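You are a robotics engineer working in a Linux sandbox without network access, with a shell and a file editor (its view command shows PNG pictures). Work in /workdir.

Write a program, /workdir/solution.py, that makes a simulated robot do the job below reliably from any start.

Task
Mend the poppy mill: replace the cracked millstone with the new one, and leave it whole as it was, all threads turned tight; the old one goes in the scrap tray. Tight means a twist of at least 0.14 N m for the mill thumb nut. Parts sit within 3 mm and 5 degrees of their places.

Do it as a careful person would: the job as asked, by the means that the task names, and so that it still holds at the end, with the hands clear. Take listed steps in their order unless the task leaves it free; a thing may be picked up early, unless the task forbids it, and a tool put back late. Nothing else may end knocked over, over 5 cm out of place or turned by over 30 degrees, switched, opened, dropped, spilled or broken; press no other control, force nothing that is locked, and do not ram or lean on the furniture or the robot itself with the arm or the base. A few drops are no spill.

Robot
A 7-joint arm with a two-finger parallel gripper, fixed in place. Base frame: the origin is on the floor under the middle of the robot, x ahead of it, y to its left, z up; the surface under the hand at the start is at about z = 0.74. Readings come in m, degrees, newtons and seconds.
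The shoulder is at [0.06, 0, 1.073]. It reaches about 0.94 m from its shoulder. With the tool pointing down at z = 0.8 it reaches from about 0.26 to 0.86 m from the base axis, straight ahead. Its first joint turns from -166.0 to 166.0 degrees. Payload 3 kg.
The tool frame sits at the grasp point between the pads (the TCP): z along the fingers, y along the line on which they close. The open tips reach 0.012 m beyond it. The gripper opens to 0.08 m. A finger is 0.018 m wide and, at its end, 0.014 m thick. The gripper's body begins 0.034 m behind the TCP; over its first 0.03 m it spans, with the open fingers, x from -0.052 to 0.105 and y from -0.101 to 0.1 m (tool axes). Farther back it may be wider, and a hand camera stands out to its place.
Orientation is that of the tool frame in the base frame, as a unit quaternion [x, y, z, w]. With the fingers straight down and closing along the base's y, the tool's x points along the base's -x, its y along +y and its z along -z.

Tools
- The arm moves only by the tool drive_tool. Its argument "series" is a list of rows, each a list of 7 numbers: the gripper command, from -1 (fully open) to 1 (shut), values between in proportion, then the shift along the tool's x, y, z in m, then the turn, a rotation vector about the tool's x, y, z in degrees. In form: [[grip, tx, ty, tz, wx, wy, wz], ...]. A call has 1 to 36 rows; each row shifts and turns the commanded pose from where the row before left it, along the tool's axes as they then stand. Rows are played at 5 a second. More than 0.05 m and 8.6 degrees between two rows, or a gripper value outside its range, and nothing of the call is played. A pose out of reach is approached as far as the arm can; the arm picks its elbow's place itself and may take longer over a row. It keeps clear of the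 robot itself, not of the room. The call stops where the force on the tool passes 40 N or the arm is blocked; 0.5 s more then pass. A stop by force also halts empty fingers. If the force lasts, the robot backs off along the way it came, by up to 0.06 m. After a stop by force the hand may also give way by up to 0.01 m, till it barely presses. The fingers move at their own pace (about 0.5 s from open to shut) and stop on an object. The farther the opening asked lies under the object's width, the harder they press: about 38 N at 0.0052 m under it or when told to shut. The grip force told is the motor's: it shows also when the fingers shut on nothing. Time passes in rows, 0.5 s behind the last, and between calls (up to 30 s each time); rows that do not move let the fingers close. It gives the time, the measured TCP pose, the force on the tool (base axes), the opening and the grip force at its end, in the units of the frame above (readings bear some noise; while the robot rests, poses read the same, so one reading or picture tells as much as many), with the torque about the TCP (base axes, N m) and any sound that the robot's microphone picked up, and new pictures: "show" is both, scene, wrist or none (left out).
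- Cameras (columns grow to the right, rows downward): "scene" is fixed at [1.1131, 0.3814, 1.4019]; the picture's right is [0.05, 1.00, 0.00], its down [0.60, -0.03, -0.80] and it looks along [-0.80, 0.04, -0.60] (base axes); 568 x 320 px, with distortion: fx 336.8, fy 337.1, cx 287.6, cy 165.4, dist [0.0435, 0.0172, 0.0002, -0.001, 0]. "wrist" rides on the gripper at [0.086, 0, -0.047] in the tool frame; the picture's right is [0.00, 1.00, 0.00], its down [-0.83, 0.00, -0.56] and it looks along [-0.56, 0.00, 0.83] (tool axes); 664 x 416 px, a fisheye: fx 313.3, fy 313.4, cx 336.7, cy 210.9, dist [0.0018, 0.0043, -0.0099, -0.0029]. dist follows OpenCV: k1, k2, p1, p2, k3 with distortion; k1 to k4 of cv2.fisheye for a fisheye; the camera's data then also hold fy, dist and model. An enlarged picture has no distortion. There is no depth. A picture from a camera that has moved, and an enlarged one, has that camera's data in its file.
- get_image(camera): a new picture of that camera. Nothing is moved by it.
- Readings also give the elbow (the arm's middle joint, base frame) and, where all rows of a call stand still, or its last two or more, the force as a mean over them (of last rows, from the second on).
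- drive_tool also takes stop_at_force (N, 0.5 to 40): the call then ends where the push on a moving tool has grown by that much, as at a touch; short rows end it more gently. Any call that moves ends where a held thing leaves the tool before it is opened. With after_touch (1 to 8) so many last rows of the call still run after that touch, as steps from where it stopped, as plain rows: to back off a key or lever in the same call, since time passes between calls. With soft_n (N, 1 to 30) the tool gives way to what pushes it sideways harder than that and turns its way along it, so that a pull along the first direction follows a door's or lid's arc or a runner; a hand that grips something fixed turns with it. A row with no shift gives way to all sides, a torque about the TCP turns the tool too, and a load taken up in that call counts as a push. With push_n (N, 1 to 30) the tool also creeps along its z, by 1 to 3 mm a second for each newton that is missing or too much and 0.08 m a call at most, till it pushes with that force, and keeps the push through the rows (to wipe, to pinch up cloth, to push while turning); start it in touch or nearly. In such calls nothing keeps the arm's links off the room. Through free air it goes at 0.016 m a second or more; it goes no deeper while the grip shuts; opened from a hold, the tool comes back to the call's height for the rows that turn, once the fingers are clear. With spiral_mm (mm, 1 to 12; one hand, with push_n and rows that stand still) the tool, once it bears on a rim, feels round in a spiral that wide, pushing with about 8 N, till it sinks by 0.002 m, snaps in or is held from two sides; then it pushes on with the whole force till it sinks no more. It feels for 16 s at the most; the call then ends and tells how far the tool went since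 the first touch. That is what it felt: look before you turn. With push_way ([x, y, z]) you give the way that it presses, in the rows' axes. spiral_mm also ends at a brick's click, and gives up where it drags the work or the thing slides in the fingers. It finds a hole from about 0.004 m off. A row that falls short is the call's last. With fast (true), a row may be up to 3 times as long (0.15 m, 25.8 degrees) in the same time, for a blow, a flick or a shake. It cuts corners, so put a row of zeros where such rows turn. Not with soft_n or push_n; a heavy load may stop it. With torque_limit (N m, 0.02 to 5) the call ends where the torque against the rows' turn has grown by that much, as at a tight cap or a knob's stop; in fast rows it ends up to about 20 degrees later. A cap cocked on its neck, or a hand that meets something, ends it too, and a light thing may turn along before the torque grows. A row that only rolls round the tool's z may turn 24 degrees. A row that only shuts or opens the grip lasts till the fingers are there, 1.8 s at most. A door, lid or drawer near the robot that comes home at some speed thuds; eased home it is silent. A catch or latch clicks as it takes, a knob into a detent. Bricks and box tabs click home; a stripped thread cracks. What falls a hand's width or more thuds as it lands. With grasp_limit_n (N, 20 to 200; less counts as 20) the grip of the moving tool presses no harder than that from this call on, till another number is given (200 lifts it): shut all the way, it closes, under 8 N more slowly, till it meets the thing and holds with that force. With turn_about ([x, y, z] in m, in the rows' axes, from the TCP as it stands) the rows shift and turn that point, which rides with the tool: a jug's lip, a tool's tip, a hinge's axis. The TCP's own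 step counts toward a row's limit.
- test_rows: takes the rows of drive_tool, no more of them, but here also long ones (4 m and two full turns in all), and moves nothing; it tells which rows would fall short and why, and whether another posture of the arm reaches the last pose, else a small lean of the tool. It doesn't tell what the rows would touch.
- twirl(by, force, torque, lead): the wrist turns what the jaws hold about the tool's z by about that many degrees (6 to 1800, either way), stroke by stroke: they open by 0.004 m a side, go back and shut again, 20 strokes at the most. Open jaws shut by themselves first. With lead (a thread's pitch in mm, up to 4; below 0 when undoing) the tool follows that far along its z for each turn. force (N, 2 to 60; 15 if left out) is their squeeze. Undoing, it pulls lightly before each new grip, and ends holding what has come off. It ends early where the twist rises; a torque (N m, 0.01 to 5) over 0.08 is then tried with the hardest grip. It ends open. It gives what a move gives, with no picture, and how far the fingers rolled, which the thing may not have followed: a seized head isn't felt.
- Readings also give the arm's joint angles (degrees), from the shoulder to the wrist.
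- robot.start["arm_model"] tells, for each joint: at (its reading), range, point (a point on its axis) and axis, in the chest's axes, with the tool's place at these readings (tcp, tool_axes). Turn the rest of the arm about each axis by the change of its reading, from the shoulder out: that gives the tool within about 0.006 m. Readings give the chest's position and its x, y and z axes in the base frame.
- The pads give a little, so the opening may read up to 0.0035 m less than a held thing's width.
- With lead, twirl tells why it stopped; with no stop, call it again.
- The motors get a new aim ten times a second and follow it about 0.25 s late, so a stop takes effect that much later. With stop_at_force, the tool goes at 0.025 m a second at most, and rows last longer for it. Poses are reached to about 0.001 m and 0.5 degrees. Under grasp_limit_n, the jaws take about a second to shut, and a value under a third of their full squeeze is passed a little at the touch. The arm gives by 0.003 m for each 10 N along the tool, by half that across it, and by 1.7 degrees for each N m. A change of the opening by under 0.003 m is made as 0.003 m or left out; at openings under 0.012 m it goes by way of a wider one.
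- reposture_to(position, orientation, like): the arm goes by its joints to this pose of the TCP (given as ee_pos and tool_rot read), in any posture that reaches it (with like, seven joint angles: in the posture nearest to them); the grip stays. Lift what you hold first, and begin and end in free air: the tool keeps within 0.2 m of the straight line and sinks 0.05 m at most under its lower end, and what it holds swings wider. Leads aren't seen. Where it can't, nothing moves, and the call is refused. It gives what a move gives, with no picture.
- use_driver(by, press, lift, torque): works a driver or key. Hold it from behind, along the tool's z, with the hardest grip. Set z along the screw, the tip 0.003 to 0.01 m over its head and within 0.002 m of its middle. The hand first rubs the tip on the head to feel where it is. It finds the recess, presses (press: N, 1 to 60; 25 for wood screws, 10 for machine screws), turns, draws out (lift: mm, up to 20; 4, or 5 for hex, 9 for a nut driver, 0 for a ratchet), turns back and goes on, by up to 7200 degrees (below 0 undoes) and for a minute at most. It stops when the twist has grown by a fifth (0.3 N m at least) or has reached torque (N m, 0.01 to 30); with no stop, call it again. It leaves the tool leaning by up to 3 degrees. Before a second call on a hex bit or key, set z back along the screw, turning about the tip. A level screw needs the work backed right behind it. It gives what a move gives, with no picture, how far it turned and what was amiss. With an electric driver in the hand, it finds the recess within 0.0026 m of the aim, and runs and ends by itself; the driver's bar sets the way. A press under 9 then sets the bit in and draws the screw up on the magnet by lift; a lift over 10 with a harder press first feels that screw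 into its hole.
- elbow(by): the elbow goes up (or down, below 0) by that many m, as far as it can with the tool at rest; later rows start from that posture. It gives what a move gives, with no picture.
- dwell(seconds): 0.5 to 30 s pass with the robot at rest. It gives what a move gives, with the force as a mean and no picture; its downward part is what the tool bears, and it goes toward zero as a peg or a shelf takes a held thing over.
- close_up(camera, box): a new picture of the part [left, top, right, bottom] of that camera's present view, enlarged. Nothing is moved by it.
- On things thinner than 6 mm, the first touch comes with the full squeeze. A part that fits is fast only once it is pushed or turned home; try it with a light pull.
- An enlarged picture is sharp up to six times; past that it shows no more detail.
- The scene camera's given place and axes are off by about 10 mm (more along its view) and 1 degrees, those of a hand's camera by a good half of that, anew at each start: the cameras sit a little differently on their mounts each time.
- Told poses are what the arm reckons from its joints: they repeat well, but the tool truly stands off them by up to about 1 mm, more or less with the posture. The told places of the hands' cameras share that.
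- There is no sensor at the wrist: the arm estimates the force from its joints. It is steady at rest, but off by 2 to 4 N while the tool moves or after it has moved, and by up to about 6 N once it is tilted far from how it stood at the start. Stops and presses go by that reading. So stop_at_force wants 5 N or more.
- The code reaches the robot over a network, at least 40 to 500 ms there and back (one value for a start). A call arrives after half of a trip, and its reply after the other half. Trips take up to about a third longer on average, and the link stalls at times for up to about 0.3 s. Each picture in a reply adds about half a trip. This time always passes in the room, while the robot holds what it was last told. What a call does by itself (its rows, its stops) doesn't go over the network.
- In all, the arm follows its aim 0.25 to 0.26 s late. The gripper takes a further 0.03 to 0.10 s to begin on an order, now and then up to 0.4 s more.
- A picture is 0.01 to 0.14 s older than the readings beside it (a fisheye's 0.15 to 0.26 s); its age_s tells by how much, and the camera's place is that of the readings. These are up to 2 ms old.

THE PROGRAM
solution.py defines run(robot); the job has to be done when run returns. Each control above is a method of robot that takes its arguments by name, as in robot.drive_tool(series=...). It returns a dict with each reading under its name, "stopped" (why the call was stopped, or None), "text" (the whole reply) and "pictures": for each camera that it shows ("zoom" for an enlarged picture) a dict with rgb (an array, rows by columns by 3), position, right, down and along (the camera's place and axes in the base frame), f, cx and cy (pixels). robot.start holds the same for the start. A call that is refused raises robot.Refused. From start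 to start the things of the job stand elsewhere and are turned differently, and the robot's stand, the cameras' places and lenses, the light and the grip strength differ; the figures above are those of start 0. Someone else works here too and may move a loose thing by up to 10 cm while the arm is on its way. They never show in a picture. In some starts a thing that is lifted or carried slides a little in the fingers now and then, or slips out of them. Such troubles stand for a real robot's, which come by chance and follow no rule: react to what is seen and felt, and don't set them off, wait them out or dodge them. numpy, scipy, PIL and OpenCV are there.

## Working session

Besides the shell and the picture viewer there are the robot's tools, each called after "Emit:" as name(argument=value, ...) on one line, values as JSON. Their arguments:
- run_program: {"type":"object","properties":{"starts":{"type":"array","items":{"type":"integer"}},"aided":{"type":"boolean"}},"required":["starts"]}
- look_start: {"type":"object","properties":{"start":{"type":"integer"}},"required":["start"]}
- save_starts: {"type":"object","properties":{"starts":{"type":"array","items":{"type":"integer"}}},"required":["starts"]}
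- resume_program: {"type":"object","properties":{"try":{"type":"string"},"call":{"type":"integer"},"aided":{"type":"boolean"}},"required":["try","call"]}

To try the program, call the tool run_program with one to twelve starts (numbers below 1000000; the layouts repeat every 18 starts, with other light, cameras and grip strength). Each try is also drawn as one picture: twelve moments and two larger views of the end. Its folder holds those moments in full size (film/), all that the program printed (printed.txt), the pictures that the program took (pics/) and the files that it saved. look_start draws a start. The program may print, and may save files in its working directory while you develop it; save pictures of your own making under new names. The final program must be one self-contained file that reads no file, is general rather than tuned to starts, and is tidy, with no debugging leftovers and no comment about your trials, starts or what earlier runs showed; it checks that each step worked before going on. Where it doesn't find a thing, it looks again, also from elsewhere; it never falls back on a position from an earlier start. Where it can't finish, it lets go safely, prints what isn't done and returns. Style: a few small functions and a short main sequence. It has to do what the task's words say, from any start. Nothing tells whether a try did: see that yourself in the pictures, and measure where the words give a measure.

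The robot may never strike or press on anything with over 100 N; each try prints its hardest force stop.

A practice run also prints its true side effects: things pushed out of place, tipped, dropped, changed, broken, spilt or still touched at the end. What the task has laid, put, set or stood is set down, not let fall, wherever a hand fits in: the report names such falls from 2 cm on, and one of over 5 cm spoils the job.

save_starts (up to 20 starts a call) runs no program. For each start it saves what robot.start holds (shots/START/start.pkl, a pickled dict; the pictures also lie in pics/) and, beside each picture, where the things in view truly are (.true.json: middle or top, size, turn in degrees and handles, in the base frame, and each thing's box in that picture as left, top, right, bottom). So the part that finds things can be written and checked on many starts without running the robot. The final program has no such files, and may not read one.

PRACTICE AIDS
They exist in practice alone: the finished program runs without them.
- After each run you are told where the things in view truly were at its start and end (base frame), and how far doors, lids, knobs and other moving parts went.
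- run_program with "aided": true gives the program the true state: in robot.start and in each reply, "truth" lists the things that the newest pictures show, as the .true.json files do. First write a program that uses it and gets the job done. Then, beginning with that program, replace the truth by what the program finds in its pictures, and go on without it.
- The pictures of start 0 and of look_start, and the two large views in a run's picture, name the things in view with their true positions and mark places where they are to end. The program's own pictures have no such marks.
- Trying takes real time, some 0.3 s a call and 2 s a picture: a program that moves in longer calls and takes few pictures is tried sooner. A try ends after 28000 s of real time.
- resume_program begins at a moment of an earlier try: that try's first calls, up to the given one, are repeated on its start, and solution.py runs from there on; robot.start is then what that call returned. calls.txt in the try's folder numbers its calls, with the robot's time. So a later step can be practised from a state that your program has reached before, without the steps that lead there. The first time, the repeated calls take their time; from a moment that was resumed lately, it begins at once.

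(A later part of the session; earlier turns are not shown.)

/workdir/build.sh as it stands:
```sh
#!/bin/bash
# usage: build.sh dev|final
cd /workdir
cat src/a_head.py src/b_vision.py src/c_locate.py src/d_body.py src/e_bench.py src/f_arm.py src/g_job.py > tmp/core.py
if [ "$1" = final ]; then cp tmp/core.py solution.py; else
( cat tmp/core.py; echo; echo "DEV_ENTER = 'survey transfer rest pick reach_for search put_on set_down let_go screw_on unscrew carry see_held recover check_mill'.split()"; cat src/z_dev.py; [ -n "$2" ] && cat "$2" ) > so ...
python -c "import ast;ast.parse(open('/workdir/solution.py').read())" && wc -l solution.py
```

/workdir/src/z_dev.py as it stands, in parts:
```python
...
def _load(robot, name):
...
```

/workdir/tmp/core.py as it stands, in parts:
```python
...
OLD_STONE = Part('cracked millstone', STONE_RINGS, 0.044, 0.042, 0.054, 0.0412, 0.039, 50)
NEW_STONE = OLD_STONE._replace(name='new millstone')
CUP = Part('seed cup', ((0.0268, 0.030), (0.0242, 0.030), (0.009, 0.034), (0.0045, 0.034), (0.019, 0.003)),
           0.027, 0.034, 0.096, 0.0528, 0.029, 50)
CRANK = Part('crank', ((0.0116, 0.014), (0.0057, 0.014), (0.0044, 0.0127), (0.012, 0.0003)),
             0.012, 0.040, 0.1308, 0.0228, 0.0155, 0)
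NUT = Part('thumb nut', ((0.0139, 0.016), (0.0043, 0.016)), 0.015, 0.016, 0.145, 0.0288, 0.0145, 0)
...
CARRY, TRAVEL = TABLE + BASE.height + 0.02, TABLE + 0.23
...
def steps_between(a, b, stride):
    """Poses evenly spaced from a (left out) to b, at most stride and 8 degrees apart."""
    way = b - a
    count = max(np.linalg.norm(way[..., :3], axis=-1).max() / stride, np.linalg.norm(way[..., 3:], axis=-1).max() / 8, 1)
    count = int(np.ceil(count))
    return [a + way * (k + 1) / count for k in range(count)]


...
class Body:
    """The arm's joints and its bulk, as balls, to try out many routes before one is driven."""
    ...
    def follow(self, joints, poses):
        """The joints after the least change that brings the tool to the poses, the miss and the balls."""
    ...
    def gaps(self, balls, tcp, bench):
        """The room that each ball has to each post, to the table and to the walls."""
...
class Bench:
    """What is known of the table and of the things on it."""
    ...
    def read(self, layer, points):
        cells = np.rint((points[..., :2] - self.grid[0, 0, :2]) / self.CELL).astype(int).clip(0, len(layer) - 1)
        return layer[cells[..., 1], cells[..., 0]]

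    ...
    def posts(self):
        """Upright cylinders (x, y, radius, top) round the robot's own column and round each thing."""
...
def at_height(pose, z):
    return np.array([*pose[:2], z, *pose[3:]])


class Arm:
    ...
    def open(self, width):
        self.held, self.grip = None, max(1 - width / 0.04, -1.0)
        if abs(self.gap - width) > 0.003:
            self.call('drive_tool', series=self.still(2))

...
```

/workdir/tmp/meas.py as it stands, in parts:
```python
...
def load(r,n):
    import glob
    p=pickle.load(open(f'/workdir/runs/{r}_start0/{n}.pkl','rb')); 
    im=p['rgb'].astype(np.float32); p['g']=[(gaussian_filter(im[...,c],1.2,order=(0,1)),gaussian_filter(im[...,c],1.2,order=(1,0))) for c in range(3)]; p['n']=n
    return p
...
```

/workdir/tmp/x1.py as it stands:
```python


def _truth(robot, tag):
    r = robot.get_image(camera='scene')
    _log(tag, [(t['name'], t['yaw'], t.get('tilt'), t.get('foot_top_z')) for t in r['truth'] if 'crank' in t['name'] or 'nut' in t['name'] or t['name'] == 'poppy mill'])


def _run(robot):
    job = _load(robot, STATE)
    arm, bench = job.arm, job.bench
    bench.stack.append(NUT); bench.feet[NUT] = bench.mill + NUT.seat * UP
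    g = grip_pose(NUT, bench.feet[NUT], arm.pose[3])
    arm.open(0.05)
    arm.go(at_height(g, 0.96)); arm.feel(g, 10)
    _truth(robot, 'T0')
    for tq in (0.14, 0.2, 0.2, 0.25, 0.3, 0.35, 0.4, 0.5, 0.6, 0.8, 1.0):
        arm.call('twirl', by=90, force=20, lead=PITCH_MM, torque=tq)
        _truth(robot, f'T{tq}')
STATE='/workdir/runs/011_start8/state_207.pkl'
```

```bash
cd /workdir; grep "^T\|TEXT" runs/013_start8/log.txt | sed "s/mean force[^|]*|//; s/poppy //; s/mill //g; s/the twist at the wrist//" | cut -c1-220
```

```text
T0 [('mill', -40.0, 0, [0.74, 0.901]), ('crank', -27.0, 2, [0.867, 0.911]), ('thumb nut', 38.0, 0, [0.885, 0.901])]
   TEXT  finger_force: 0.0 | fingers rolled: 2.0 | strokes: 2 | stopped:  rose to the torque asked for 
T0.14 [('mill', -40.0, 0, [0.74, 0.901]), ('crank', -27.0, 2, [0.867, 0.911]), ('thumb nut', 36.0, 0, [0.885, 0.901])]
   TEXT  finger_force: 0.0 | fingers rolled: 2.0 | strokes: 2 | stopped:  rose to the torque asked for 
T0.2 [('mill', -40.0, 0, [0.74, 0.901]), ('crank', -27.0, 2, [0.867, 0.911]), ('thumb nut', 33.0, 0, [0.885, 0.901])]
   TEXT  finger_force: 0.0 | fingers rolled: 0.0 | strokes: 2 | stopped:  rose to the torque asked for 
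T0.2 [('mill', -40.0, 0, [0.74, 0.901]), ('crank', -27.0, 2, [0.867, 0.911]), ('thumb nut', 33.0, 0, [0.885, 0.901])]
   TEXT  finger_force: 0.0 | fingers rolled: 0.0 | strokes: 2 | stopped:  rose to the torque asked for 
T0.25 [('mill', -40.0, 0, [0.74, 0.901]), ('crank', -27.0, 2, [0.867, 0.911]), ('thumb nut', 33.0, 0, [0.885, 0.901])]
   TEXT  finger_force: 0.0 | fingers rolled: 29.0 | strokes: 2 | stopped:  rose to the torque asked for 
T0.3 [('mill', -40.0, 0, [0.74, 0.901]), ('crank', -27.0, 2, [0.867, 0.911]), ('thumb nut', 33.0, 0, [0.885, 0.901])]
   TEXT  finger_force: 0.0 | fingers rolled: 90.0 | strokes: 2 
T0.35 [('mill', -40.0, 0, [0.74, 0.901]), ('crank', -27.0, 2, [0.867, 0.911]), ('thumb nut', 33.0, 0, [0.885, 0.901])]
   TEXT  finger_force: 0.1 | fingers rolled: 90.0 | strokes: 2 
T0.4 [('mill', -40.0, 0, [0.74, 0.901]), ('crank', -28.0, 2, [0.867, 0.911]), ('thumb nut', 33.0, 0, [0.885, 0.901])]
   TEXT  finger_force: 0.1 | fingers rolled: 90.0 | strokes: 2 
T0.5 [('mill', -40.0, 0, [0.74, 0.901]), ('crank', -28.0, 2, [0.867, 0.911]), ('thumb nut', 33.0, 0, [0.885, 0.901])]
   TEXT  finger_force: 0.1 | fingers rolled: 90.0 | strokes: 2 
T0.6 [('mill', -40.0, 0, [0.74, 0.901]), ('crank', -28.0, 2, [0.867, 0.911]), ('thumb nut', 33.0, 0, [0.885, 0.901])]
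   TEXT  finger_force: 0.0 | fingers rolled: 90.0 | strokes: 2 
T0.8 [('mill', -40.0, 0, [0.74, 0.901]), ('crank', -28.0, 2, [0.867, 0.911]), ('thumb nut', 33.0, 0, [0.885, 0.901])]
   TEXT  finger_force: 0.0 | fingers rolled: 90.0 | strokes: 2 
T1.0 [('mill', -40.0, 0, [0.74, 0.901]), ('crank', -28.0, 2, [0.867, 0.911]), ('thumb nut', 33.0, 0, [0.885, 0.901])]
```

```bash
cd /workdir
cat >> tmp/lib.py <<'EOF'
def load_state(run, n):
    d=pickle.load(open(f'/workdir/runs/{run}/state_{n}.pkl','rb'))
    parts={p.name:p for p in (OLD_STONE,NEW_STONE,CUP,CRANK,NUT)}
    b=Bench.__new__(Bench); b.__dict__.update(d['bench']); b.stack=[parts[p] for p in b.stack]; b.feet={parts[p]:v for p,v in b.feet.items()}
    return b, Body(d['start']), d
EOF
cat > tmp/t27.py <<'EOF'
exec(open('/workdir/tmp/lib.py').read())
np.set_printoptions(precision=3)
b,body,d=load_state('011_start8',54)
q=np.radians([[22,20,47,148,-39,23,-15]]); p=np.array([[0.168,0.4184,0.8152,-61,0]])
for s in steps_between(p,at_height(p[0],TRAVEL)[None],0.03):
    q,off,balls=body.follow(q,s); g=body.gaps(balls,s,b)[0]
    i,j=np.unravel_index(g[:,:-1].argmin(),g[:,:-1].shape)
    print(s[0,2],np.degrees(q[0]).round(),off,g[:,:-1].min(),i,j,body.centres[i],body.links[i],b.posts()[j] if j<len(b.posts()) else 'table')
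EOF
python tmp/t27.py
```

```text
0.841 [ 15.  16.  55. 149. -31.  25. -21.] [0.] 0.07246860137057445 0 6 [0.385 0.215 1.127] 6 [0.353 0.493 0.027 0.87 ]
0.8668 [  7.  10.  66. 150. -20.  27. -29.] [0.] 0.0828599818684479 0 6 [0.385 0.215 1.127] 6 [0.353 0.493 0.027 0.87 ]
0.8926000000000001 [ -6.  -1.  82. 150.   1.  30. -44.] [0.003] 0.08964138453761894 0 7 [0.385 0.215 1.127] 6 [0.353 0.493 0.012 0.911]
0.9184 [ -3. -24.  81. 148.  36.  42. -69.] [0.005] 0.10139449705164147 0 7 [0.385 0.215 1.127] 6 [0.353 0.493 0.012 0.911]
0.9441999999999999 [  3. -26.  75. 147.  36.  47. -70.] [0.] 0.11640970341736903 0 7 [0.385 0.215 1.127] 6 [0.353 0.493 0.012 0.911]
0.97 [  7. -29.  69. 146.  36.  52. -70.] [0.] 0.1342484371439002 0 7 [0.385 0.215 1.127] 6 [0.353 0.493 0.012 0.911]
```

```bash
cd /workdir && ls && cat build.sh && wc -l src/* && cat src/a_head.py src/b_vision.py
```

```text
base.py
body.py
body2.py
build.sh
pics
runs
shots
solution.py
src
start0
tmp
#!/bin/bash
# usage: build.sh dev|final
cd /workdir
cat src/a_head.py src/b_vision.py src/c_locate.py src/d_body.py src/e_bench.py src/f_arm.py src/g_job.py > tmp/core.py
if [ "$1" = final ]; then cp tmp/core.py solution.py; else
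( cat tmp/core.py; echo; echo "DEV_ENTER = 'survey transfer rest pick reach_for search put_on set_down let_go screw_on unscrew carry see_held recover check_mill'.split()"; cat src/z_dev.py; [ -n "$2" ] && cat "$2" ) > solution.py; fi
python -c "import ast;ast.parse(open('/workdir/solution.py').read())" && wc -l solution.py
   67 src/a_head.py
  143 src/b_vision.py
   97 src/c_locate.py
   98 src/d_body.py
   65 src/e_bench.py
  117 src/f_arm.py
  340 src/g_job.py
  138 src/z_dev.py
 1065 total
"""Mends the poppy mill: takes it apart, swaps the millstone and puts it together again.

Lengths are in metres and angles in degrees. A tool pose is (x, y, z, heading, lean): the hand's
camera faces the heading, and the fingers lean that way from straight down.
"""
from collections import namedtuple

import cv2
import numpy as np
from scipy import ndimage, optimize, signal
from scipy.spatial.transform import Rotation

TABLE = 0.74
UP = np.array([0.0, 0.0, 1.0])
SHOULDER = np.array([0.06, 0.0, TABLE])

# rings: the round edges seen from above, as (radius, height over the part's foot).
# seat: the foot's height over the table when the part is on the mill.
# width, hold, lean: the opening that grips it, the height of the grip and the lean of the hand.
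# The tall parts are gripped aslant, so that the spindle passes between palm and camera.
Part = namedtuple('Part', 'name rings radius height seat width hold lean', defaults=(0, 0, 0, 0))
BASE = Part('mill', ((0.0688, 0.0438), (0.0657, 0.044), (0.003, 0.1612)), 0.106, 0.1612)
STONE_RINGS = ((0.0439, 0.0195), (0.0208, 0.042), (0.0048, 0.042))
OLD_STONE = Part('cracked millstone', STONE_RINGS, 0.044, 0.042, 0.054, 0.0412, 0.039, 50)
NEW_STONE = OLD_STONE._replace(name='new millstone')
CUP = Part('seed cup', ((0.0268, 0.030), (0.0242, 0.030), (0.009, 0.034), (0.0045, 0.034), (0.019, 0.003)),
           0.027, 0.034, 0.096, 0.0528, 0.029, 50)
CRANK = Part('crank', ((0.0116, 0.014), (0.0057, 0.014), (0.0044, 0.0127), (0.012, 0.0003)),
             0.012, 0.040, 0.1308, 0.0228, 0.0155, 0)
NUT = Part('thumb nut', ((0.0139, 0.016), (0.0043, 0.016)), 0.015, 0.016, 0.145, 0.0288, 0.0145, 0)
WHOLE_MILL = (OLD_STONE, CUP, CRANK, NUT)
KNOB_REACH, HUB_FLATS = 0.0632, 22.5
SCRAP_SIDE, TRAY_FLOOR = 0.155, 0.004
THREAD, PITCH_MM, TIGHT_NM = 0.008, 1.25, 0.2
CLEARLY_SEEN = 0.42
CARRY, TRAVEL = TABLE + BASE.height + 0.02, TABLE + 0.23


class Trouble(Exception):
    """A step did not work out."""


class Slipped(Trouble):
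    """A part has left the fingers at this place."""

    def __init__(self, part, place):
        super().__init__(f'the {part.name} slipped out of the fingers')
        self.part, self.place = part, place


def level(angle):
    """The level unit vector(s) of a heading."""
    a = np.radians(angle)
    return np.stack([np.cos(a), np.sin(a), 0 * a], -1)


def apart(a, b):
    return np.linalg.norm(np.asarray(a)[..., :2] - np.asarray(b)[..., :2], axis=-1)


def bearing(point):
    return np.degrees(np.arctan2(point[1] - SHOULDER[1], point[0] - SHOULDER[0]))


def wrapped(angle):
    return (angle + 180) % 360 - 180


# ---------------------------------------------------------------- seeing

class Camera:
    """The hand's camera at one moment. mount is its shift and turn (tool axes) from where it is said to be."""

    def __init__(self, data, tool, mount):
        self.data, self.tool, self.mount = data, tool, mount

    def place(self, mount=None):
        mount = self.mount if mount is None else mount
        axes = np.stack([self.data[k] for k in ('right', 'down', 'along')], 1)
        return (self.data['position'] + self.tool @ mount[:3],
                Rotation.from_rotvec(self.tool @ mount[3:]).as_matrix() @ axes)

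    def pixels(self, points, mount=None):
        place, axes = self.place(mount)
        ray, lens = (points - place) @ axes, self.data
        if lens.get('model') == 'fisheye':
            off = np.hypot(ray[..., 0], ray[..., 1]) + 1e-12
            angle = np.minimum(np.arctan2(off, ray[..., 2]), 1.35)
            scale = angle * np.polyval([*lens['dist'][::-1], 1], angle ** 2) / off
        else:
            scale = 1 / np.maximum(ray[..., 2], 1e-6)
        return ray[..., :2] * scale[..., None] * [lens['f'], lens.get('fy', lens['f'])] + [lens['cx'], lens['cy']]

    def pixel_size(self, point):
        return np.linalg.norm(point - self.place()[0]) / self.data['f']


class View(Camera):
    """A picture of the hand's camera, in logarithmic brightness, with its slopes."""

    def __init__(self, data, tool, mount):
        super().__init__(data, tool, mount)
        self.image = np.log(data['rgb'].astype(np.float32) + 25)
        smooth = cv2.GaussianBlur(self.image, (0, 0), 1.1)
        self.slopes = [cv2.Sobel(smooth, -1, *order) / 8 for order in ((1, 0), (0, 1))]
        self.grain = max(float(np.median(np.linalg.norm(np.dstack(self.slopes), axis=2))), 0.002)


def sample(image, pixels):
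    """The image at a grid of pixels; NaN outside it."""
    return cv2.remap(image, pixels.astype(np.float32), None, cv2.INTER_LINEAR, borderValue=(np.nan,) * 3)


def grid_round(centre, reach, cell):
    steps = np.arange(-int(reach / cell), int(reach / cell) + 1) * cell
    x, y = np.meshgrid(steps, steps)
    return centre + np.stack([x, y, 0 * x], -1)


def in_sight(points, rings, eye):
    """Which points the eye sees past the walls that stand under the rings; all is given from their foot."""
    way = eye - points
    nearest = -(points * way)[..., :2].sum(-1) / (way[..., :2] ** 2).sum(-1)
    seen = True
    for radius, height in rings:
        under = np.maximum(height - points[..., 2], 0) / way[..., 2]
        inside = [apart(points + way * t[..., None], UP) < radius - 2e-4
                  for t in (0 * under, np.clip(nearest, 0, under), under)]
        seen &= np.any(inside, 0) == np.all(inside, 0)
    return seen


def ring_map(view, rings, centre, reach, cell):
    """A level grid round centre, and how well the rings show with their foot in each cell (0 to 1)."""
    image = cv2.GaussianBlur(view.image, (0, 0), max(0.5 * cell / view.pixel_size(centre), 0.3))
    total, weight = 0, 0
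    for radius, height in rings:
        rim = int(radius / cell) + 3
        x, y = np.meshgrid(*[np.arange(-rim, rim + 1)] * 2)
        seen = in_sight(radius * level(np.degrees(np.arctan2(-y, -x))) + height * UP, rings, view.place()[0] - centre)
        band = seen * np.exp(-0.5 * (np.hypot(x, y) - radius / cell) ** 2) / np.sqrt(radius)
        grid = grid_round(centre + height * UP, (int(reach / cell) + rim + 0.5) * cell, cell)
        flat = cv2.GaussianBlur(sample(image, view.pixels(grid)), (0, 0), 0.8)
        slope = np.nan_to_num(cv2.Sobel(flat, -1, 1, 0)) + 1j * np.nan_to_num(cv2.Sobel(flat, -1, 0, 1))
        directions = (slope ** 2).sum(2) / ((abs(slope) ** 2).sum(2) + 0.06)
        total = total + signal.fftconvolve(directions, band * np.exp(-2j * np.arctan2(y, x)), 'valid').real
        weight += band.sum()
    return grid_round(centre, reach, cell), total / weight


def peaks(grid, score, count):
    tops = np.argwhere((score == ndimage.maximum_filter(score, 11)) & np.isfinite(score))
    return [grid[i, j] for i, j in sorted(tops.tolist(), key=lambda k: -score[k[0], k[1]])[:count]]


def outline(rings, eye):
    """The points along the rings that an eye there sees, and the direction of the edge at each."""
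    points, ways = [], []
    for radius, height in rings:
        angles = np.linspace(0, 360, int(400 * np.sqrt(radius)), endpoint=False)
        points += list(radius * level(angles) + height * UP)
        ways += list(level(angles + 90))
    seen = in_sight(np.array(points), rings, eye)
    return np.array(points)[seen], np.array(ways)[seen]


def edges_near(view, points, ways, width, mount=None):
    """For each model point: the clearest edge within width across it, its normal, and if there is one."""
    pixels = view.pixels(points, mount)
    along = view.pixels(points + 1e-4 * ways, mount) - pixels
    normal = along[:, ::-1] * [1, -1] / (np.linalg.norm(along, axis=1, keepdims=True) + 1e-12)
    steps = np.linspace(-1, 1, 41) * max(width / view.pixel_size(points.mean(0)), 2.5)
    probes = pixels[:, None] + normal[:, None] * steps[:, None]
    dx, dy = (np.nan_to_num(sample(slope, probes)) for slope in view.slopes)
    nx, ny = normal[:, :1, None], normal[:, 1:, None]
    across, aslant = np.linalg.norm(dx * nx + dy * ny, axis=2), np.linalg.norm(dx * ny - dy * nx, axis=2)
    crest = (across > np.roll(across, 1, 1)) & (across >= np.roll(across, -1, 1)) & (across > 3 * aslant)
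    crest[:, [0, -1]] = False
    best = (crest * across * np.exp(-1.5 * (steps / steps[-1]) ** 2)).argmax(1)
    rows = np.arange(len(points))
    return probes[rows, best], normal, crest[rows, best] & (across[rows, best] > 2.5 * view.grain)


def fit_edges(views, model, guess, spread, widths=(0.002, 0.0012, 0.0006, 0.0004)):
    """Moves the guess until the model's edges lie on those in the pictures.

    model(values) gives points, ways and a camera mount; spread is how far each value may be off.
    Returns the values and the share of the points that met an edge.
    """
    guess, spread = np.array(guess, float), np.array(spread, float)
    values, free = guess.copy(), spread > 0

    def misses(found):
        points, _, mount = model(values)
        return np.concatenate([((view.pixels(points[ok], mount) - at[ok]) * normal[ok]).sum(1)
                               for view, (at, normal, ok) in zip(views, found)])

    def residuals(shift, found, slack):
        values[free] = guess[free] + shift * spread[free]
        miss = misses(found) / slack
        return np.concatenate([miss / (1 + miss ** 2) ** 0.4, 2 * shift])

    for width in widths:
        points, ways, mount = model(values)
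        found = [edges_near(view, points, ways, width, mount) for view in views]
        slack = max(0.25 * width / views[0].pixel_size(points.mean(0)), 1)
        shift = optimize.least_squares(residuals, (values - guess)[free] / spread[free], args=(found, slack), max_nfev=15).x
        values[free] = guess[free] + shift * spread[free]
    return values, np.sum(abs(misses(found)) < 1.5) / (len(points) * len(views))
```

```bash
cd /workdir && cat src/c_locate.py src/d_body.py
```

```text
Sighting = namedtuple('Sighting', 'foot axis share')


def rings_of(stack):
    """The rings of the mill with these parts on it, less those that another part covers."""
    rings = list(BASE.rings)
    for part in stack:
        above = [other for other in stack if other.seat > part.seat]
        rings += [(r, part.seat + h) for r, h in part.rings
                  if all(r > other.radius + 0.002 for other in above) and (h > 0.01 or not above)]
    return rings


def locate(view, rings, centre, reach, rise, tilt):
    """Sights a thing whose foot is within reach of centre and rise of its height, and upright within tilt."""
    cell = max(1.5 * view.pixel_size(centre), max(rings)[0] / 50, reach / 50, 0.0005)
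    count = int(rise / (3 * cell) + 0.5)
    maps = [ring_map(view, rings, centre + 3 * cell * k * UP, reach, cell) for k in range(-count, count + 1)]
    maps.sort(key=lambda pair: -pair[1].max())

    def sighting(guess):
        points, ways = outline(rings, view.place()[0] - guess[:3])
        middle = points.mean(0)

        def model(values):
            turn = Rotation.from_rotvec([*values[3:], 0], degrees=True)
            return turn.apply(points - middle) + middle + values[:3], turn.apply(ways), view.mount

        values, share = fit_edges([view], model, guess, [*np.minimum([reach, reach, rise], 0.003), tilt, tilt])
        turn = Rotation.from_rotvec([*values[3:], 0], degrees=True)
        return Sighting(values[:3] + middle - turn.apply(middle), turn.apply(UP), share)

    guesses = [[*spot, 0, 0] for spot in [centre] + [peaks(*pair, 1)[0] for pair in maps[:3]]]
    guesses += [[*centre, *way[:2]] for way in tilt * level(np.arange(0, 360, 60)) if tilt > 2]
    return max(map(sighting, guesses), key=lambda seen: seen.share)


def calibrate(views, rings, guess):
    """The mill's foot and the camera's mount, from views of the mill from several sides."""
    seen = [locate(view, rings, guess, 0.03, 0.02, 1).foot for view in views]
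    terms = np.vstack([np.hstack([np.eye(3), -view.tool]) for view in views] + [[[0, 0, 1, 0, 0, 0]]])
    start = np.linalg.lstsq(terms, np.append(np.concatenate(seen), TABLE), rcond=None)[0]
    points, ways = outline(rings, 10 * UP)
    values, share = fit_edges(views, lambda v: (points + v[:3], ways, v[3:]), [*start, 0, 0, 0],
                              [0.005] * 6 + [0.02] * 3, (0.003, 0.002, 0.0012, 0.0006, 0.0004))
    if share < 0.5:
        raise Trouble('the views of the mill do not agree')
    return values[:3], values[3:]


def crank_heading(views, foot, headings):
    """The way that the crank's dark arm points from its hub: the darkest of these headings, refined."""
    arm = np.array([(x, y, 0.005) for x in np.linspace(0.017, 0.05, 25) for y in (-0.006, 0.006)])
    inside = foot + np.stack([turn.apply(arm * [1, 0.7, 1]) for turn in Rotation.from_rotvec(np.outer(headings, UP), True)])
    shade = np.hstack([sample(view.image, view.pixels(inside))[..., 0] for view in views])
    darkest = headings[np.nan_to_num(shade, nan=np.nanmedian(shade)).mean(1).argmin()]
    knob, round_knob = outline([(0.0079, CRANK.height)], UP)
    points = np.vstack([arm, knob + [KNOB_REACH, 0, 0]])
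    ways = np.vstack([np.tile([1, 0, 0], (len(arm), 1)), round_knob])

    def model(values):
        turn = Rotation.from_euler('ZY', values, degrees=True)
        return foot + turn.apply(points), turn.apply(ways), views[0].mount

    fits = [fit_edges(views, model, [darkest + off, droop], [3, 2], (0.002, 0.001, 0.0005))
            for off in (-3, 0, 3) for droop in (0, 3, 6)]
    values, share = max(fits, key=lambda fit: fit[1])
    if share < 0.25:
        raise Trouble('the arm of the crank is not seen')
    return values[0]


def colours(view, grid, wood):
    """Where on a level grid the picture shows anything at all, wood, the scrap tray's red, or grey and black."""
    tint = cv2.GaussianBlur(sample(view.image, view.pixels(grid)), (0, 0), 1.0) - wood
    red, yellow, light = tint[..., 0] - tint[..., 1], tint[..., 1] - tint[..., 2], tint[..., 1]
    wooden = (abs(red - yellow) < 0.075) & (abs(red + yellow) < 0.12) & (abs(light) < 0.5)
    return np.isfinite(light), wooden, red > 0.33, ((red + yellow < -0.15) | (light < -0.6)) & (red <= 0.33)


def find_scrap_tray(views, wood, near, reach):
    """The middle of the red tray's floor, or None; what hides a part of the tray counts neither way."""
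    cell, rim = 0.004, 34
    grid = grid_round(np.array([*near[:2], TABLE + 0.018]), (int(reach / cell) + rim + 0.5) * cell, cell)
    _, wooden, red, _ = np.any([colours(view, grid, wood) for view in views], 0)
    x, y = np.meshgrid(*[np.arange(-rim, rim + 1) * cell] * 2)
    best, middle = 0.0, None
    for c, s, _ in level(np.arange(0, 90, 6.0)):
        out = np.maximum(abs(c * x + s * y), abs(c * y - s * x)) - SCRAP_SIDE / 2
        match = signal.fftconvolve(red - 0.3 * wooden, (out < 0) - 1.0 * ((out >= 0) & (out < 0.02)), 'valid')
        if match.max() > best:
            best, middle = match.max(), peaks(grid[rim:-rim, rim:-rim], match, 1)[0]
    if middle is None or red[apart(grid, middle) < 0.11].sum() < 0.15 * (SCRAP_SIDE / cell) ** 2:
        return None
    return np.array([*middle[:2], TABLE + TRAY_FLOOR])


# ---------------------------------------------------------------- planning

def tool_axes(pose):
    """The tool's axes, as columns, for one pose or many."""
    angles = np.asarray(pose, float)[..., 3:] * [1, -1]
    return Rotation.from_euler('ZY', angles, degrees=True).as_matrix() * [1, -1, -1]


def steps_between(a, b, stride):
    """Poses evenly spaced from a (left out) to b, at most stride and 8 degrees apart."""
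    way = b - a
    count = max(np.linalg.norm(way[..., :3], axis=-1).max() / stride, np.linalg.norm(way[..., 3:], axis=-1).max() / 8, 1)
    count = int(np.ceil(count))
    return [a + way * (k + 1) / count for k in range(count)]


def turned(matrices, vectors):
    return (matrices @ vectors[..., None])[..., 0]


class Body:
    """The arm's joints and its bulk, as balls, to try out many routes before one is driven."""

    HAND = [(0, y, z, 0.025) for y in (-0.08, -0.04, 0, 0.04, 0.08) for z in (-0.058, -0.085)] + [
        (-0.034, 0, -0.065, 0.022), (0.09, 0, -0.06, 0.03), (0, -0.04, -0.005, 0.012), (0, 0.04, -0.005, 0.012)]

    def __init__(self, start):
        model, chest = start['arm_model'], np.array(start['chest position'])
        self.zero, self.limits = np.radians(model['at']), np.radians(model['range']).T
        self.points, self.tcp = model['point'] + chest, model['tcp'] + chest
        self.axes = model['axis'] / np.linalg.norm(model['axis'], axis=1, keepdims=True)
        self.tool = Rotation.from_matrix(np.transpose(model['tool_axes'])).as_matrix()
        wrist, along, side = self.points[5], self.axes[4], self.axes[5]
        balls = [(6, self.tcp + self.tool @ ball[:3], ball[3]) for ball in self.HAND]
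        balls += [(6, self.tcp - back * self.tool[:, 2], 0.052) for back in (0.13, 0.17, 0.21, 0.25)]
        balls += [(4, wrist + out * side - back * along, radius) for out, back, radius in (
            (0, 0, 0.055), (0.075, 0, 0.058), (0.085, 0.08, 0.04), (0.05, 0.16, 0.05), (0, 0.22, 0.06), (0, 0.3, 0.065))]
        balls.append((3, self.points[3], 0.1))
        self.links, self.centres, self.radii = (np.array(column) for column in zip(*balls))
        self.of_hand = np.arange(len(balls)) < len(self.HAND)

    def motions(self, joints):
        """How each link is turned and shifted from where it stood at the start."""
        turn, shift, turns, shifts = np.eye(3), np.zeros(3), [], []
        for angle, point, axis in zip((joints - self.zero).T, self.points, self.axes):
            step = Rotation.from_rotvec(np.outer(angle, axis)).as_matrix()
            shift, turn = shift + turned(turn, point - step @ point), turn @ step
            turns.append(turn)
            shifts.append(shift)
        return np.stack(turns, 1), np.stack(shifts, 1)

    def follow(self, joints, poses):
        """The joints after the least change that brings the tool to the poses, the miss and the balls."""
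        goal = tool_axes(poses)
        for last in (False, False, True):
            turns, shifts = self.motions(joints)
            tcp = turns[:, 6] @ self.tcp + shifts[:, 6]
            twist = Rotation.from_matrix(goal @ (turns[:, 6] @ self.tool).transpose(0, 2, 1)).as_rotvec()
            miss = np.hstack([poses[:, :3] - tcp, 0.3 * twist])
            if last:
                return joints, np.linalg.norm(miss, axis=1), turned(turns[:, self.links], self.centres) + shifts[:, self.links]
            axes = turned(turns, self.axes)
            rates = np.concatenate([np.cross(axes, tcp[:, None] - turned(turns, self.points) - shifts), 0.3 * axes], 2)
            weights = np.linalg.solve(rates.transpose(0, 2, 1) @ rates + 1e-4 * np.eye(6), miss[..., None])
            joints = np.clip(joints + (rates @ weights)[..., 0], *self.limits)

    def gaps(self, balls, tcp, bench):
        """The room that each ball has to each post, to the table and to the walls."""
        posts = bench.posts()
        aside = np.maximum(apart(balls[:, :, None], posts) - posts[:, 2], 0)
        to_posts = np.hypot(aside, np.maximum(balls[..., 2:] - posts[:, 3], 0))
        worked_on = apart(tcp[:, None], posts) < 0.02
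        to_posts[self.of_hand[:, None] & worked_on[:, None]] = 1
        to_posts[:, self.links < 6, 0] = 1
        high = balls[..., 2] - TABLE
        to_walls = bench.read(bench.to_walls, balls) + 0.4 * high * self.of_hand
        return np.dstack([to_posts, high + 0.04 * self.of_hand, to_walls]) - self.radii[:, None]

    def costs(self, joints, routes, bench):
        """How near each route (a row of poses) comes to joint stops and to things; infinite where it meets them."""
        joints = np.tile(np.radians(joints), (len(routes), 1))
        room, gap, jerk, miss = np.pi, 1.0, 0.0, 0.0
        for leg in range(routes.shape[1] - 1):
            for poses in steps_between(routes[:, leg], routes[:, leg + 1], 0.03):
                before = joints
                joints, off, balls = self.follow(joints, poses)
                room = np.minimum(room, np.minimum(joints - self.limits[0], self.limits[1] - joints))
                gap = np.minimum(gap, self.gaps(balls, poses, bench))
                jerk, miss = np.maximum(jerk, abs(joints - before).max(1)), np.maximum(miss, off)

        def short(value, wanted):
            return np.maximum(1 - value / wanted, 0) ** 2

        cost = 2 * short(np.degrees(room), 20).sum(1) + 2 * short(gap, 0.04).sum((1, 2))
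        cost += np.maximum(np.degrees(jerk) / 12 - 1, 0) ** 2 + abs(np.diff(routes[..., 3])).sum(1) / 1500
        return np.where((miss < 0.006) & (gap[..., :-1].min((1, 2)) > 0), cost, np.inf)
```

```bash
cd /workdir && cat src/e_bench.py src/f_arm.py
```

```text
class Bench:
    """What is known of the table and of the things on it."""

    CELL = 0.005

    def __init__(self, mill, views):
        self.mill, self.stack = mill, list(WHOLE_MILL)
        self.feet = {part: mill + part.seat * UP for part in self.stack}
        self.scrap = self.knob = None
        self.grid = grid_round(mill, 0.7, self.CELL)
        round_mill = abs(apart(self.grid, mill) - 0.13) < 0.02
        woods = [np.nanmedian(sample(view.image, view.pixels(self.grid))[round_mill], 0) for view in views]
        self.wood = np.median(woods, 0)
        seen, wooden, red, grey = np.sum([colours(view, self.grid, wood) for view, wood in zip(views, woods)], 0)
        covered = ndimage.binary_closing((red + grey == seen) & (seen > 0), iterations=4)
        free = self.table_top(wooden >= np.maximum(seen - 1, 1)) & ~covered & (seen > 0)
        self.room = ndimage.distance_transform_edt(free) * self.CELL
        walls = covered & (red == 0) & (apart(self.grid, SHOULDER) > 0.4) & (apart(self.grid, mill) > 0.115)
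        walls = ndimage.binary_opening(walls, iterations=7)
        patches, count = ndimage.label(walls)
        large = np.bincount(patches.ravel(), minlength=count + 1) * self.CELL ** 2 > 0.03
        self.to_walls = ndimage.distance_transform_edt(~(walls & large[patches])) * self.CELL

    @staticmethod
    def table_top(wooden):
        """The convex hull of the largest stretch of wood."""
        wooden = ndimage.binary_opening(ndimage.median_filter(wooden, 5), iterations=3)
        patches = ndimage.label(ndimage.binary_closing(wooden, iterations=3))[0]
        largest = patches == np.bincount(patches.ravel())[1:].argmax() + 1
        hull = cv2.convexHull(np.argwhere(largest)[:, ::-1].astype(np.int32))
        return cv2.fillConvexPoly(np.zeros(wooden.shape, np.uint8), hull, 1) > 0

    def read(self, layer, points):
        cells = np.rint((points[..., :2] - self.grid[0, 0, :2]) / self.CELL).astype(int).clip(0, len(layer) - 1)
        return layer[cells[..., 1], cells[..., 0]]

    def move_mill(self, foot):
        self.mill = np.array([*foot[:2], self.mill[2]])
        for part in self.stack:
            self.feet[part] = np.array([*foot[:2], self.feet[part][2]])

    def posts(self):
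        """Upright cylinders (x, y, radius, top) round the robot's own column and round each thing."""
        things = [(SHOULDER, 0.11, 0.4), (self.mill, BASE.radius, 0.03), (self.mill, 0.069, 0.054),
                  (self.mill, 0.005, BASE.height), (self.scrap, 0.11, 0.018)]
        things += [(foot, part.radius, part.height) for part, foot in self.feet.items()]
        if CRANK in self.feet:
            things.append((self.feet[CRANK] + KNOB_REACH * level(self.knob), 0.011, CRANK.height))
        return np.array([(*foot[:2], radius, foot[2] + height) for foot, radius, height in things])

    def crowding(self, points):
        """How poor a place each point is to leave a part at: 0 amid free table, infinite off it."""
        posts = self.posts()
        to_posts = apart(points[..., None, :], posts) - np.maximum(posts[:, 2], 0.04)
        room = np.minimum(self.read(self.room, points), to_posts.min(-1))
        cost = 6 * np.maximum(1 - room / 0.1, 0) ** 2 + 3 * np.maximum(1 - self.read(self.to_walls, points) / 0.2, 0)
        return np.where(room > 0.03, cost, np.inf)

    def free_spots(self, reach):
        """Some free places near the mill, about this far from the shoulder, and a cost for each."""
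        def cost(points):
            return self.crowding(points) + 2 * apart(points, self.mill) + 20 * (apart(points, SHOULDER) - reach) ** 2
        return [(spot, cost(spot)) for spot in peaks(self.grid, -cost(self.grid), 4)]


# ---------------------------------------------------------------- moving

def at_height(pose, z):
    return np.array([*pose[:2], z, *pose[3:]])


class Arm:
    """Drives the arm, keeps its last readings and takes pictures."""

    def __init__(self, robot):
        self.robot, self.body = robot, Body(robot.start)
        self.grip, self.held, self.mount = -1.0, None, np.zeros(6)
        self.note(robot.start, 0)
        lens = robot.start['pictures']['wrist']
        self.lens = {**lens, **{k: self.tool.T @ lens[k] for k in ('right', 'down', 'along')},
                     'position': self.tool.T @ (lens['position'] - self.pose[:3])}

    def note(self, reply, near_heading):
        """Takes over the readings of a reply and returns why the call was stopped, if it was."""
        self.tool = Rotation.from_quat(reply['tool_rot']).as_matrix()
        heading = np.degrees(np.arctan2(self.tool[0, 1], -self.tool[1, 1]))
        lean = np.degrees(np.arctan2(self.tool[:, 2] @ level(heading), -self.tool[2, 2]))
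        self.pose = np.array([*reply['ee_pos'], near_heading + wrapped(heading - near_heading), lean])
        self.joints, self.gap = reply['joint angles'], reply['finger_gap']
        return reply.get('stopped') or ''

    def call(self, control, **arguments):
        return self.note(getattr(self.robot, control)(**arguments), self.pose[3])

    def still(self, count):
        return [[self.grip, 0, 0, 0, 0, 0, 0]] * count

    def drive(self, goal, stride=0.04, **limits):
        """One straight move; returns why it was stopped, if it was."""
        rows, place, axes = [], self.pose[:3], self.tool
        for pose in steps_between(self.pose, goal, stride):
            turn = Rotation.from_matrix(axes.T @ tool_axes(pose)).as_rotvec(degrees=True)
            rows.append([self.grip, *(axes.T @ (pose[:3] - place)).tolist(), *turn.tolist()])
            place, axes = pose[:3], tool_axes(pose)
        rows += self.still(2)
        for first in range(0, len(rows), 36):
            stopped = self.note(self.robot.drive_tool(series=rows[first:first + 36], **limits), goal[3])
            self.check_hold()
            if stopped:
                break
        return stopped

    def check_hold(self):
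        if self.held and self.gap < self.held.width - 0.004:
            part, self.held = self.held, None
            raise Slipped(part, self.pose[:3])

    def go(self, *goals):
        """Moves through free air."""
        for goal in goals:
            if np.linalg.norm(goal[:3] - self.pose[:3]) > 0.003 or abs(goal - self.pose).max() > 1:
                stopped = self.drive(goal, 0.025 if self.held else 0.04)
                if np.linalg.norm(goal[:3] - self.pose[:3]) > 0.01 or abs(goal - self.pose).max() > 4:
                    raise Trouble(f'the arm did not get there ({stopped})')

    def settle(self, goal):
        """Takes out what is left of the way to a pose."""
        for _ in range(4):
            if apart(goal, self.pose) < 0.0003 and abs(goal[2] - self.pose[2]) < 0.001 and abs(goal - self.pose).max() < 0.5:
                break
            self.drive(goal, 0.01)

    def feel(self, goal, force):
        """Moves slowly till it touches something; tells whether it did."""
        return bool(self.drive(goal, 0.004, stop_at_force=force))

    def search_hole(self):
        """Presses down and feels round till what is held sinks over the spindle."""
        self.call('drive_tool', series=self.still(5), push_n=10, push_way=(-self.tool[2]).tolist(), spiral_mm=4)
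        self.check_hold()

    def open(self, width):
        self.held, self.grip = None, max(1 - width / 0.04, -1.0)
        if abs(self.gap - width) > 0.003:
            self.call('drive_tool', series=self.still(2))

    def shut(self, part):
        self.grip = 1.0
        self.call('drive_tool', series=self.still(2))
        if abs(self.gap - part.width) > 0.003:
            raise Trouble(f'the fingers did not close on the {part.name}')
        self.held = part

    def picture(self):
        return View(self.robot.get_image(camera='wrist')['pictures']['wrist'], self.tool, self.mount)

    def close_up(self, point, reach):
        """An enlarged picture of what lies within reach of a point."""
        camera, point = Camera(self.lens, np.eye(3), self.mount), self.tool.T @ (point - self.pose[:3])
        size = np.array(self.lens['rgb'].shape[1::-1]) - 1
        half = int(np.clip(reach / camera.pixel_size(point), 56, size.min() // 2))
        middle = np.clip(camera.pixels(point), half, size - half).astype(int)
        reply = self.robot.close_up(camera='wrist', box=[*(middle - half).tolist(), *(middle + half).tolist()])
        return View(reply['pictures']['zoom'], self.tool, self.mount)

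    def sight(self, rings, near, reach=0.012, rise=0.001, tilt=0.1, least=CLEARLY_SEEN):
        """A sighting of these rings in a close-up round a place, or None."""
        widest = max(rings)[0]
        middle = np.mean([height for radius, height in rings if radius > widest / 3])
        seen = locate(self.close_up(near + middle * UP, 1.25 * widest + reach + 0.006), rings, near, reach, rise, tilt)
        return seen if seen.share > least else None

    def scan(self, rings, near, reach, **leeway):
        """Sightings of these rings at the likeliest places of the whole picture."""
        view = self.picture()
        cell = np.clip(max(rings)[0] / 12, 0.0015, 0.003)
        for spot in peaks(*ring_map(view, rings, near, reach, cell), 4):
            seen = self.sight(rings, spot, 0.015, **leeway)
            if seen:
                yield seen
```

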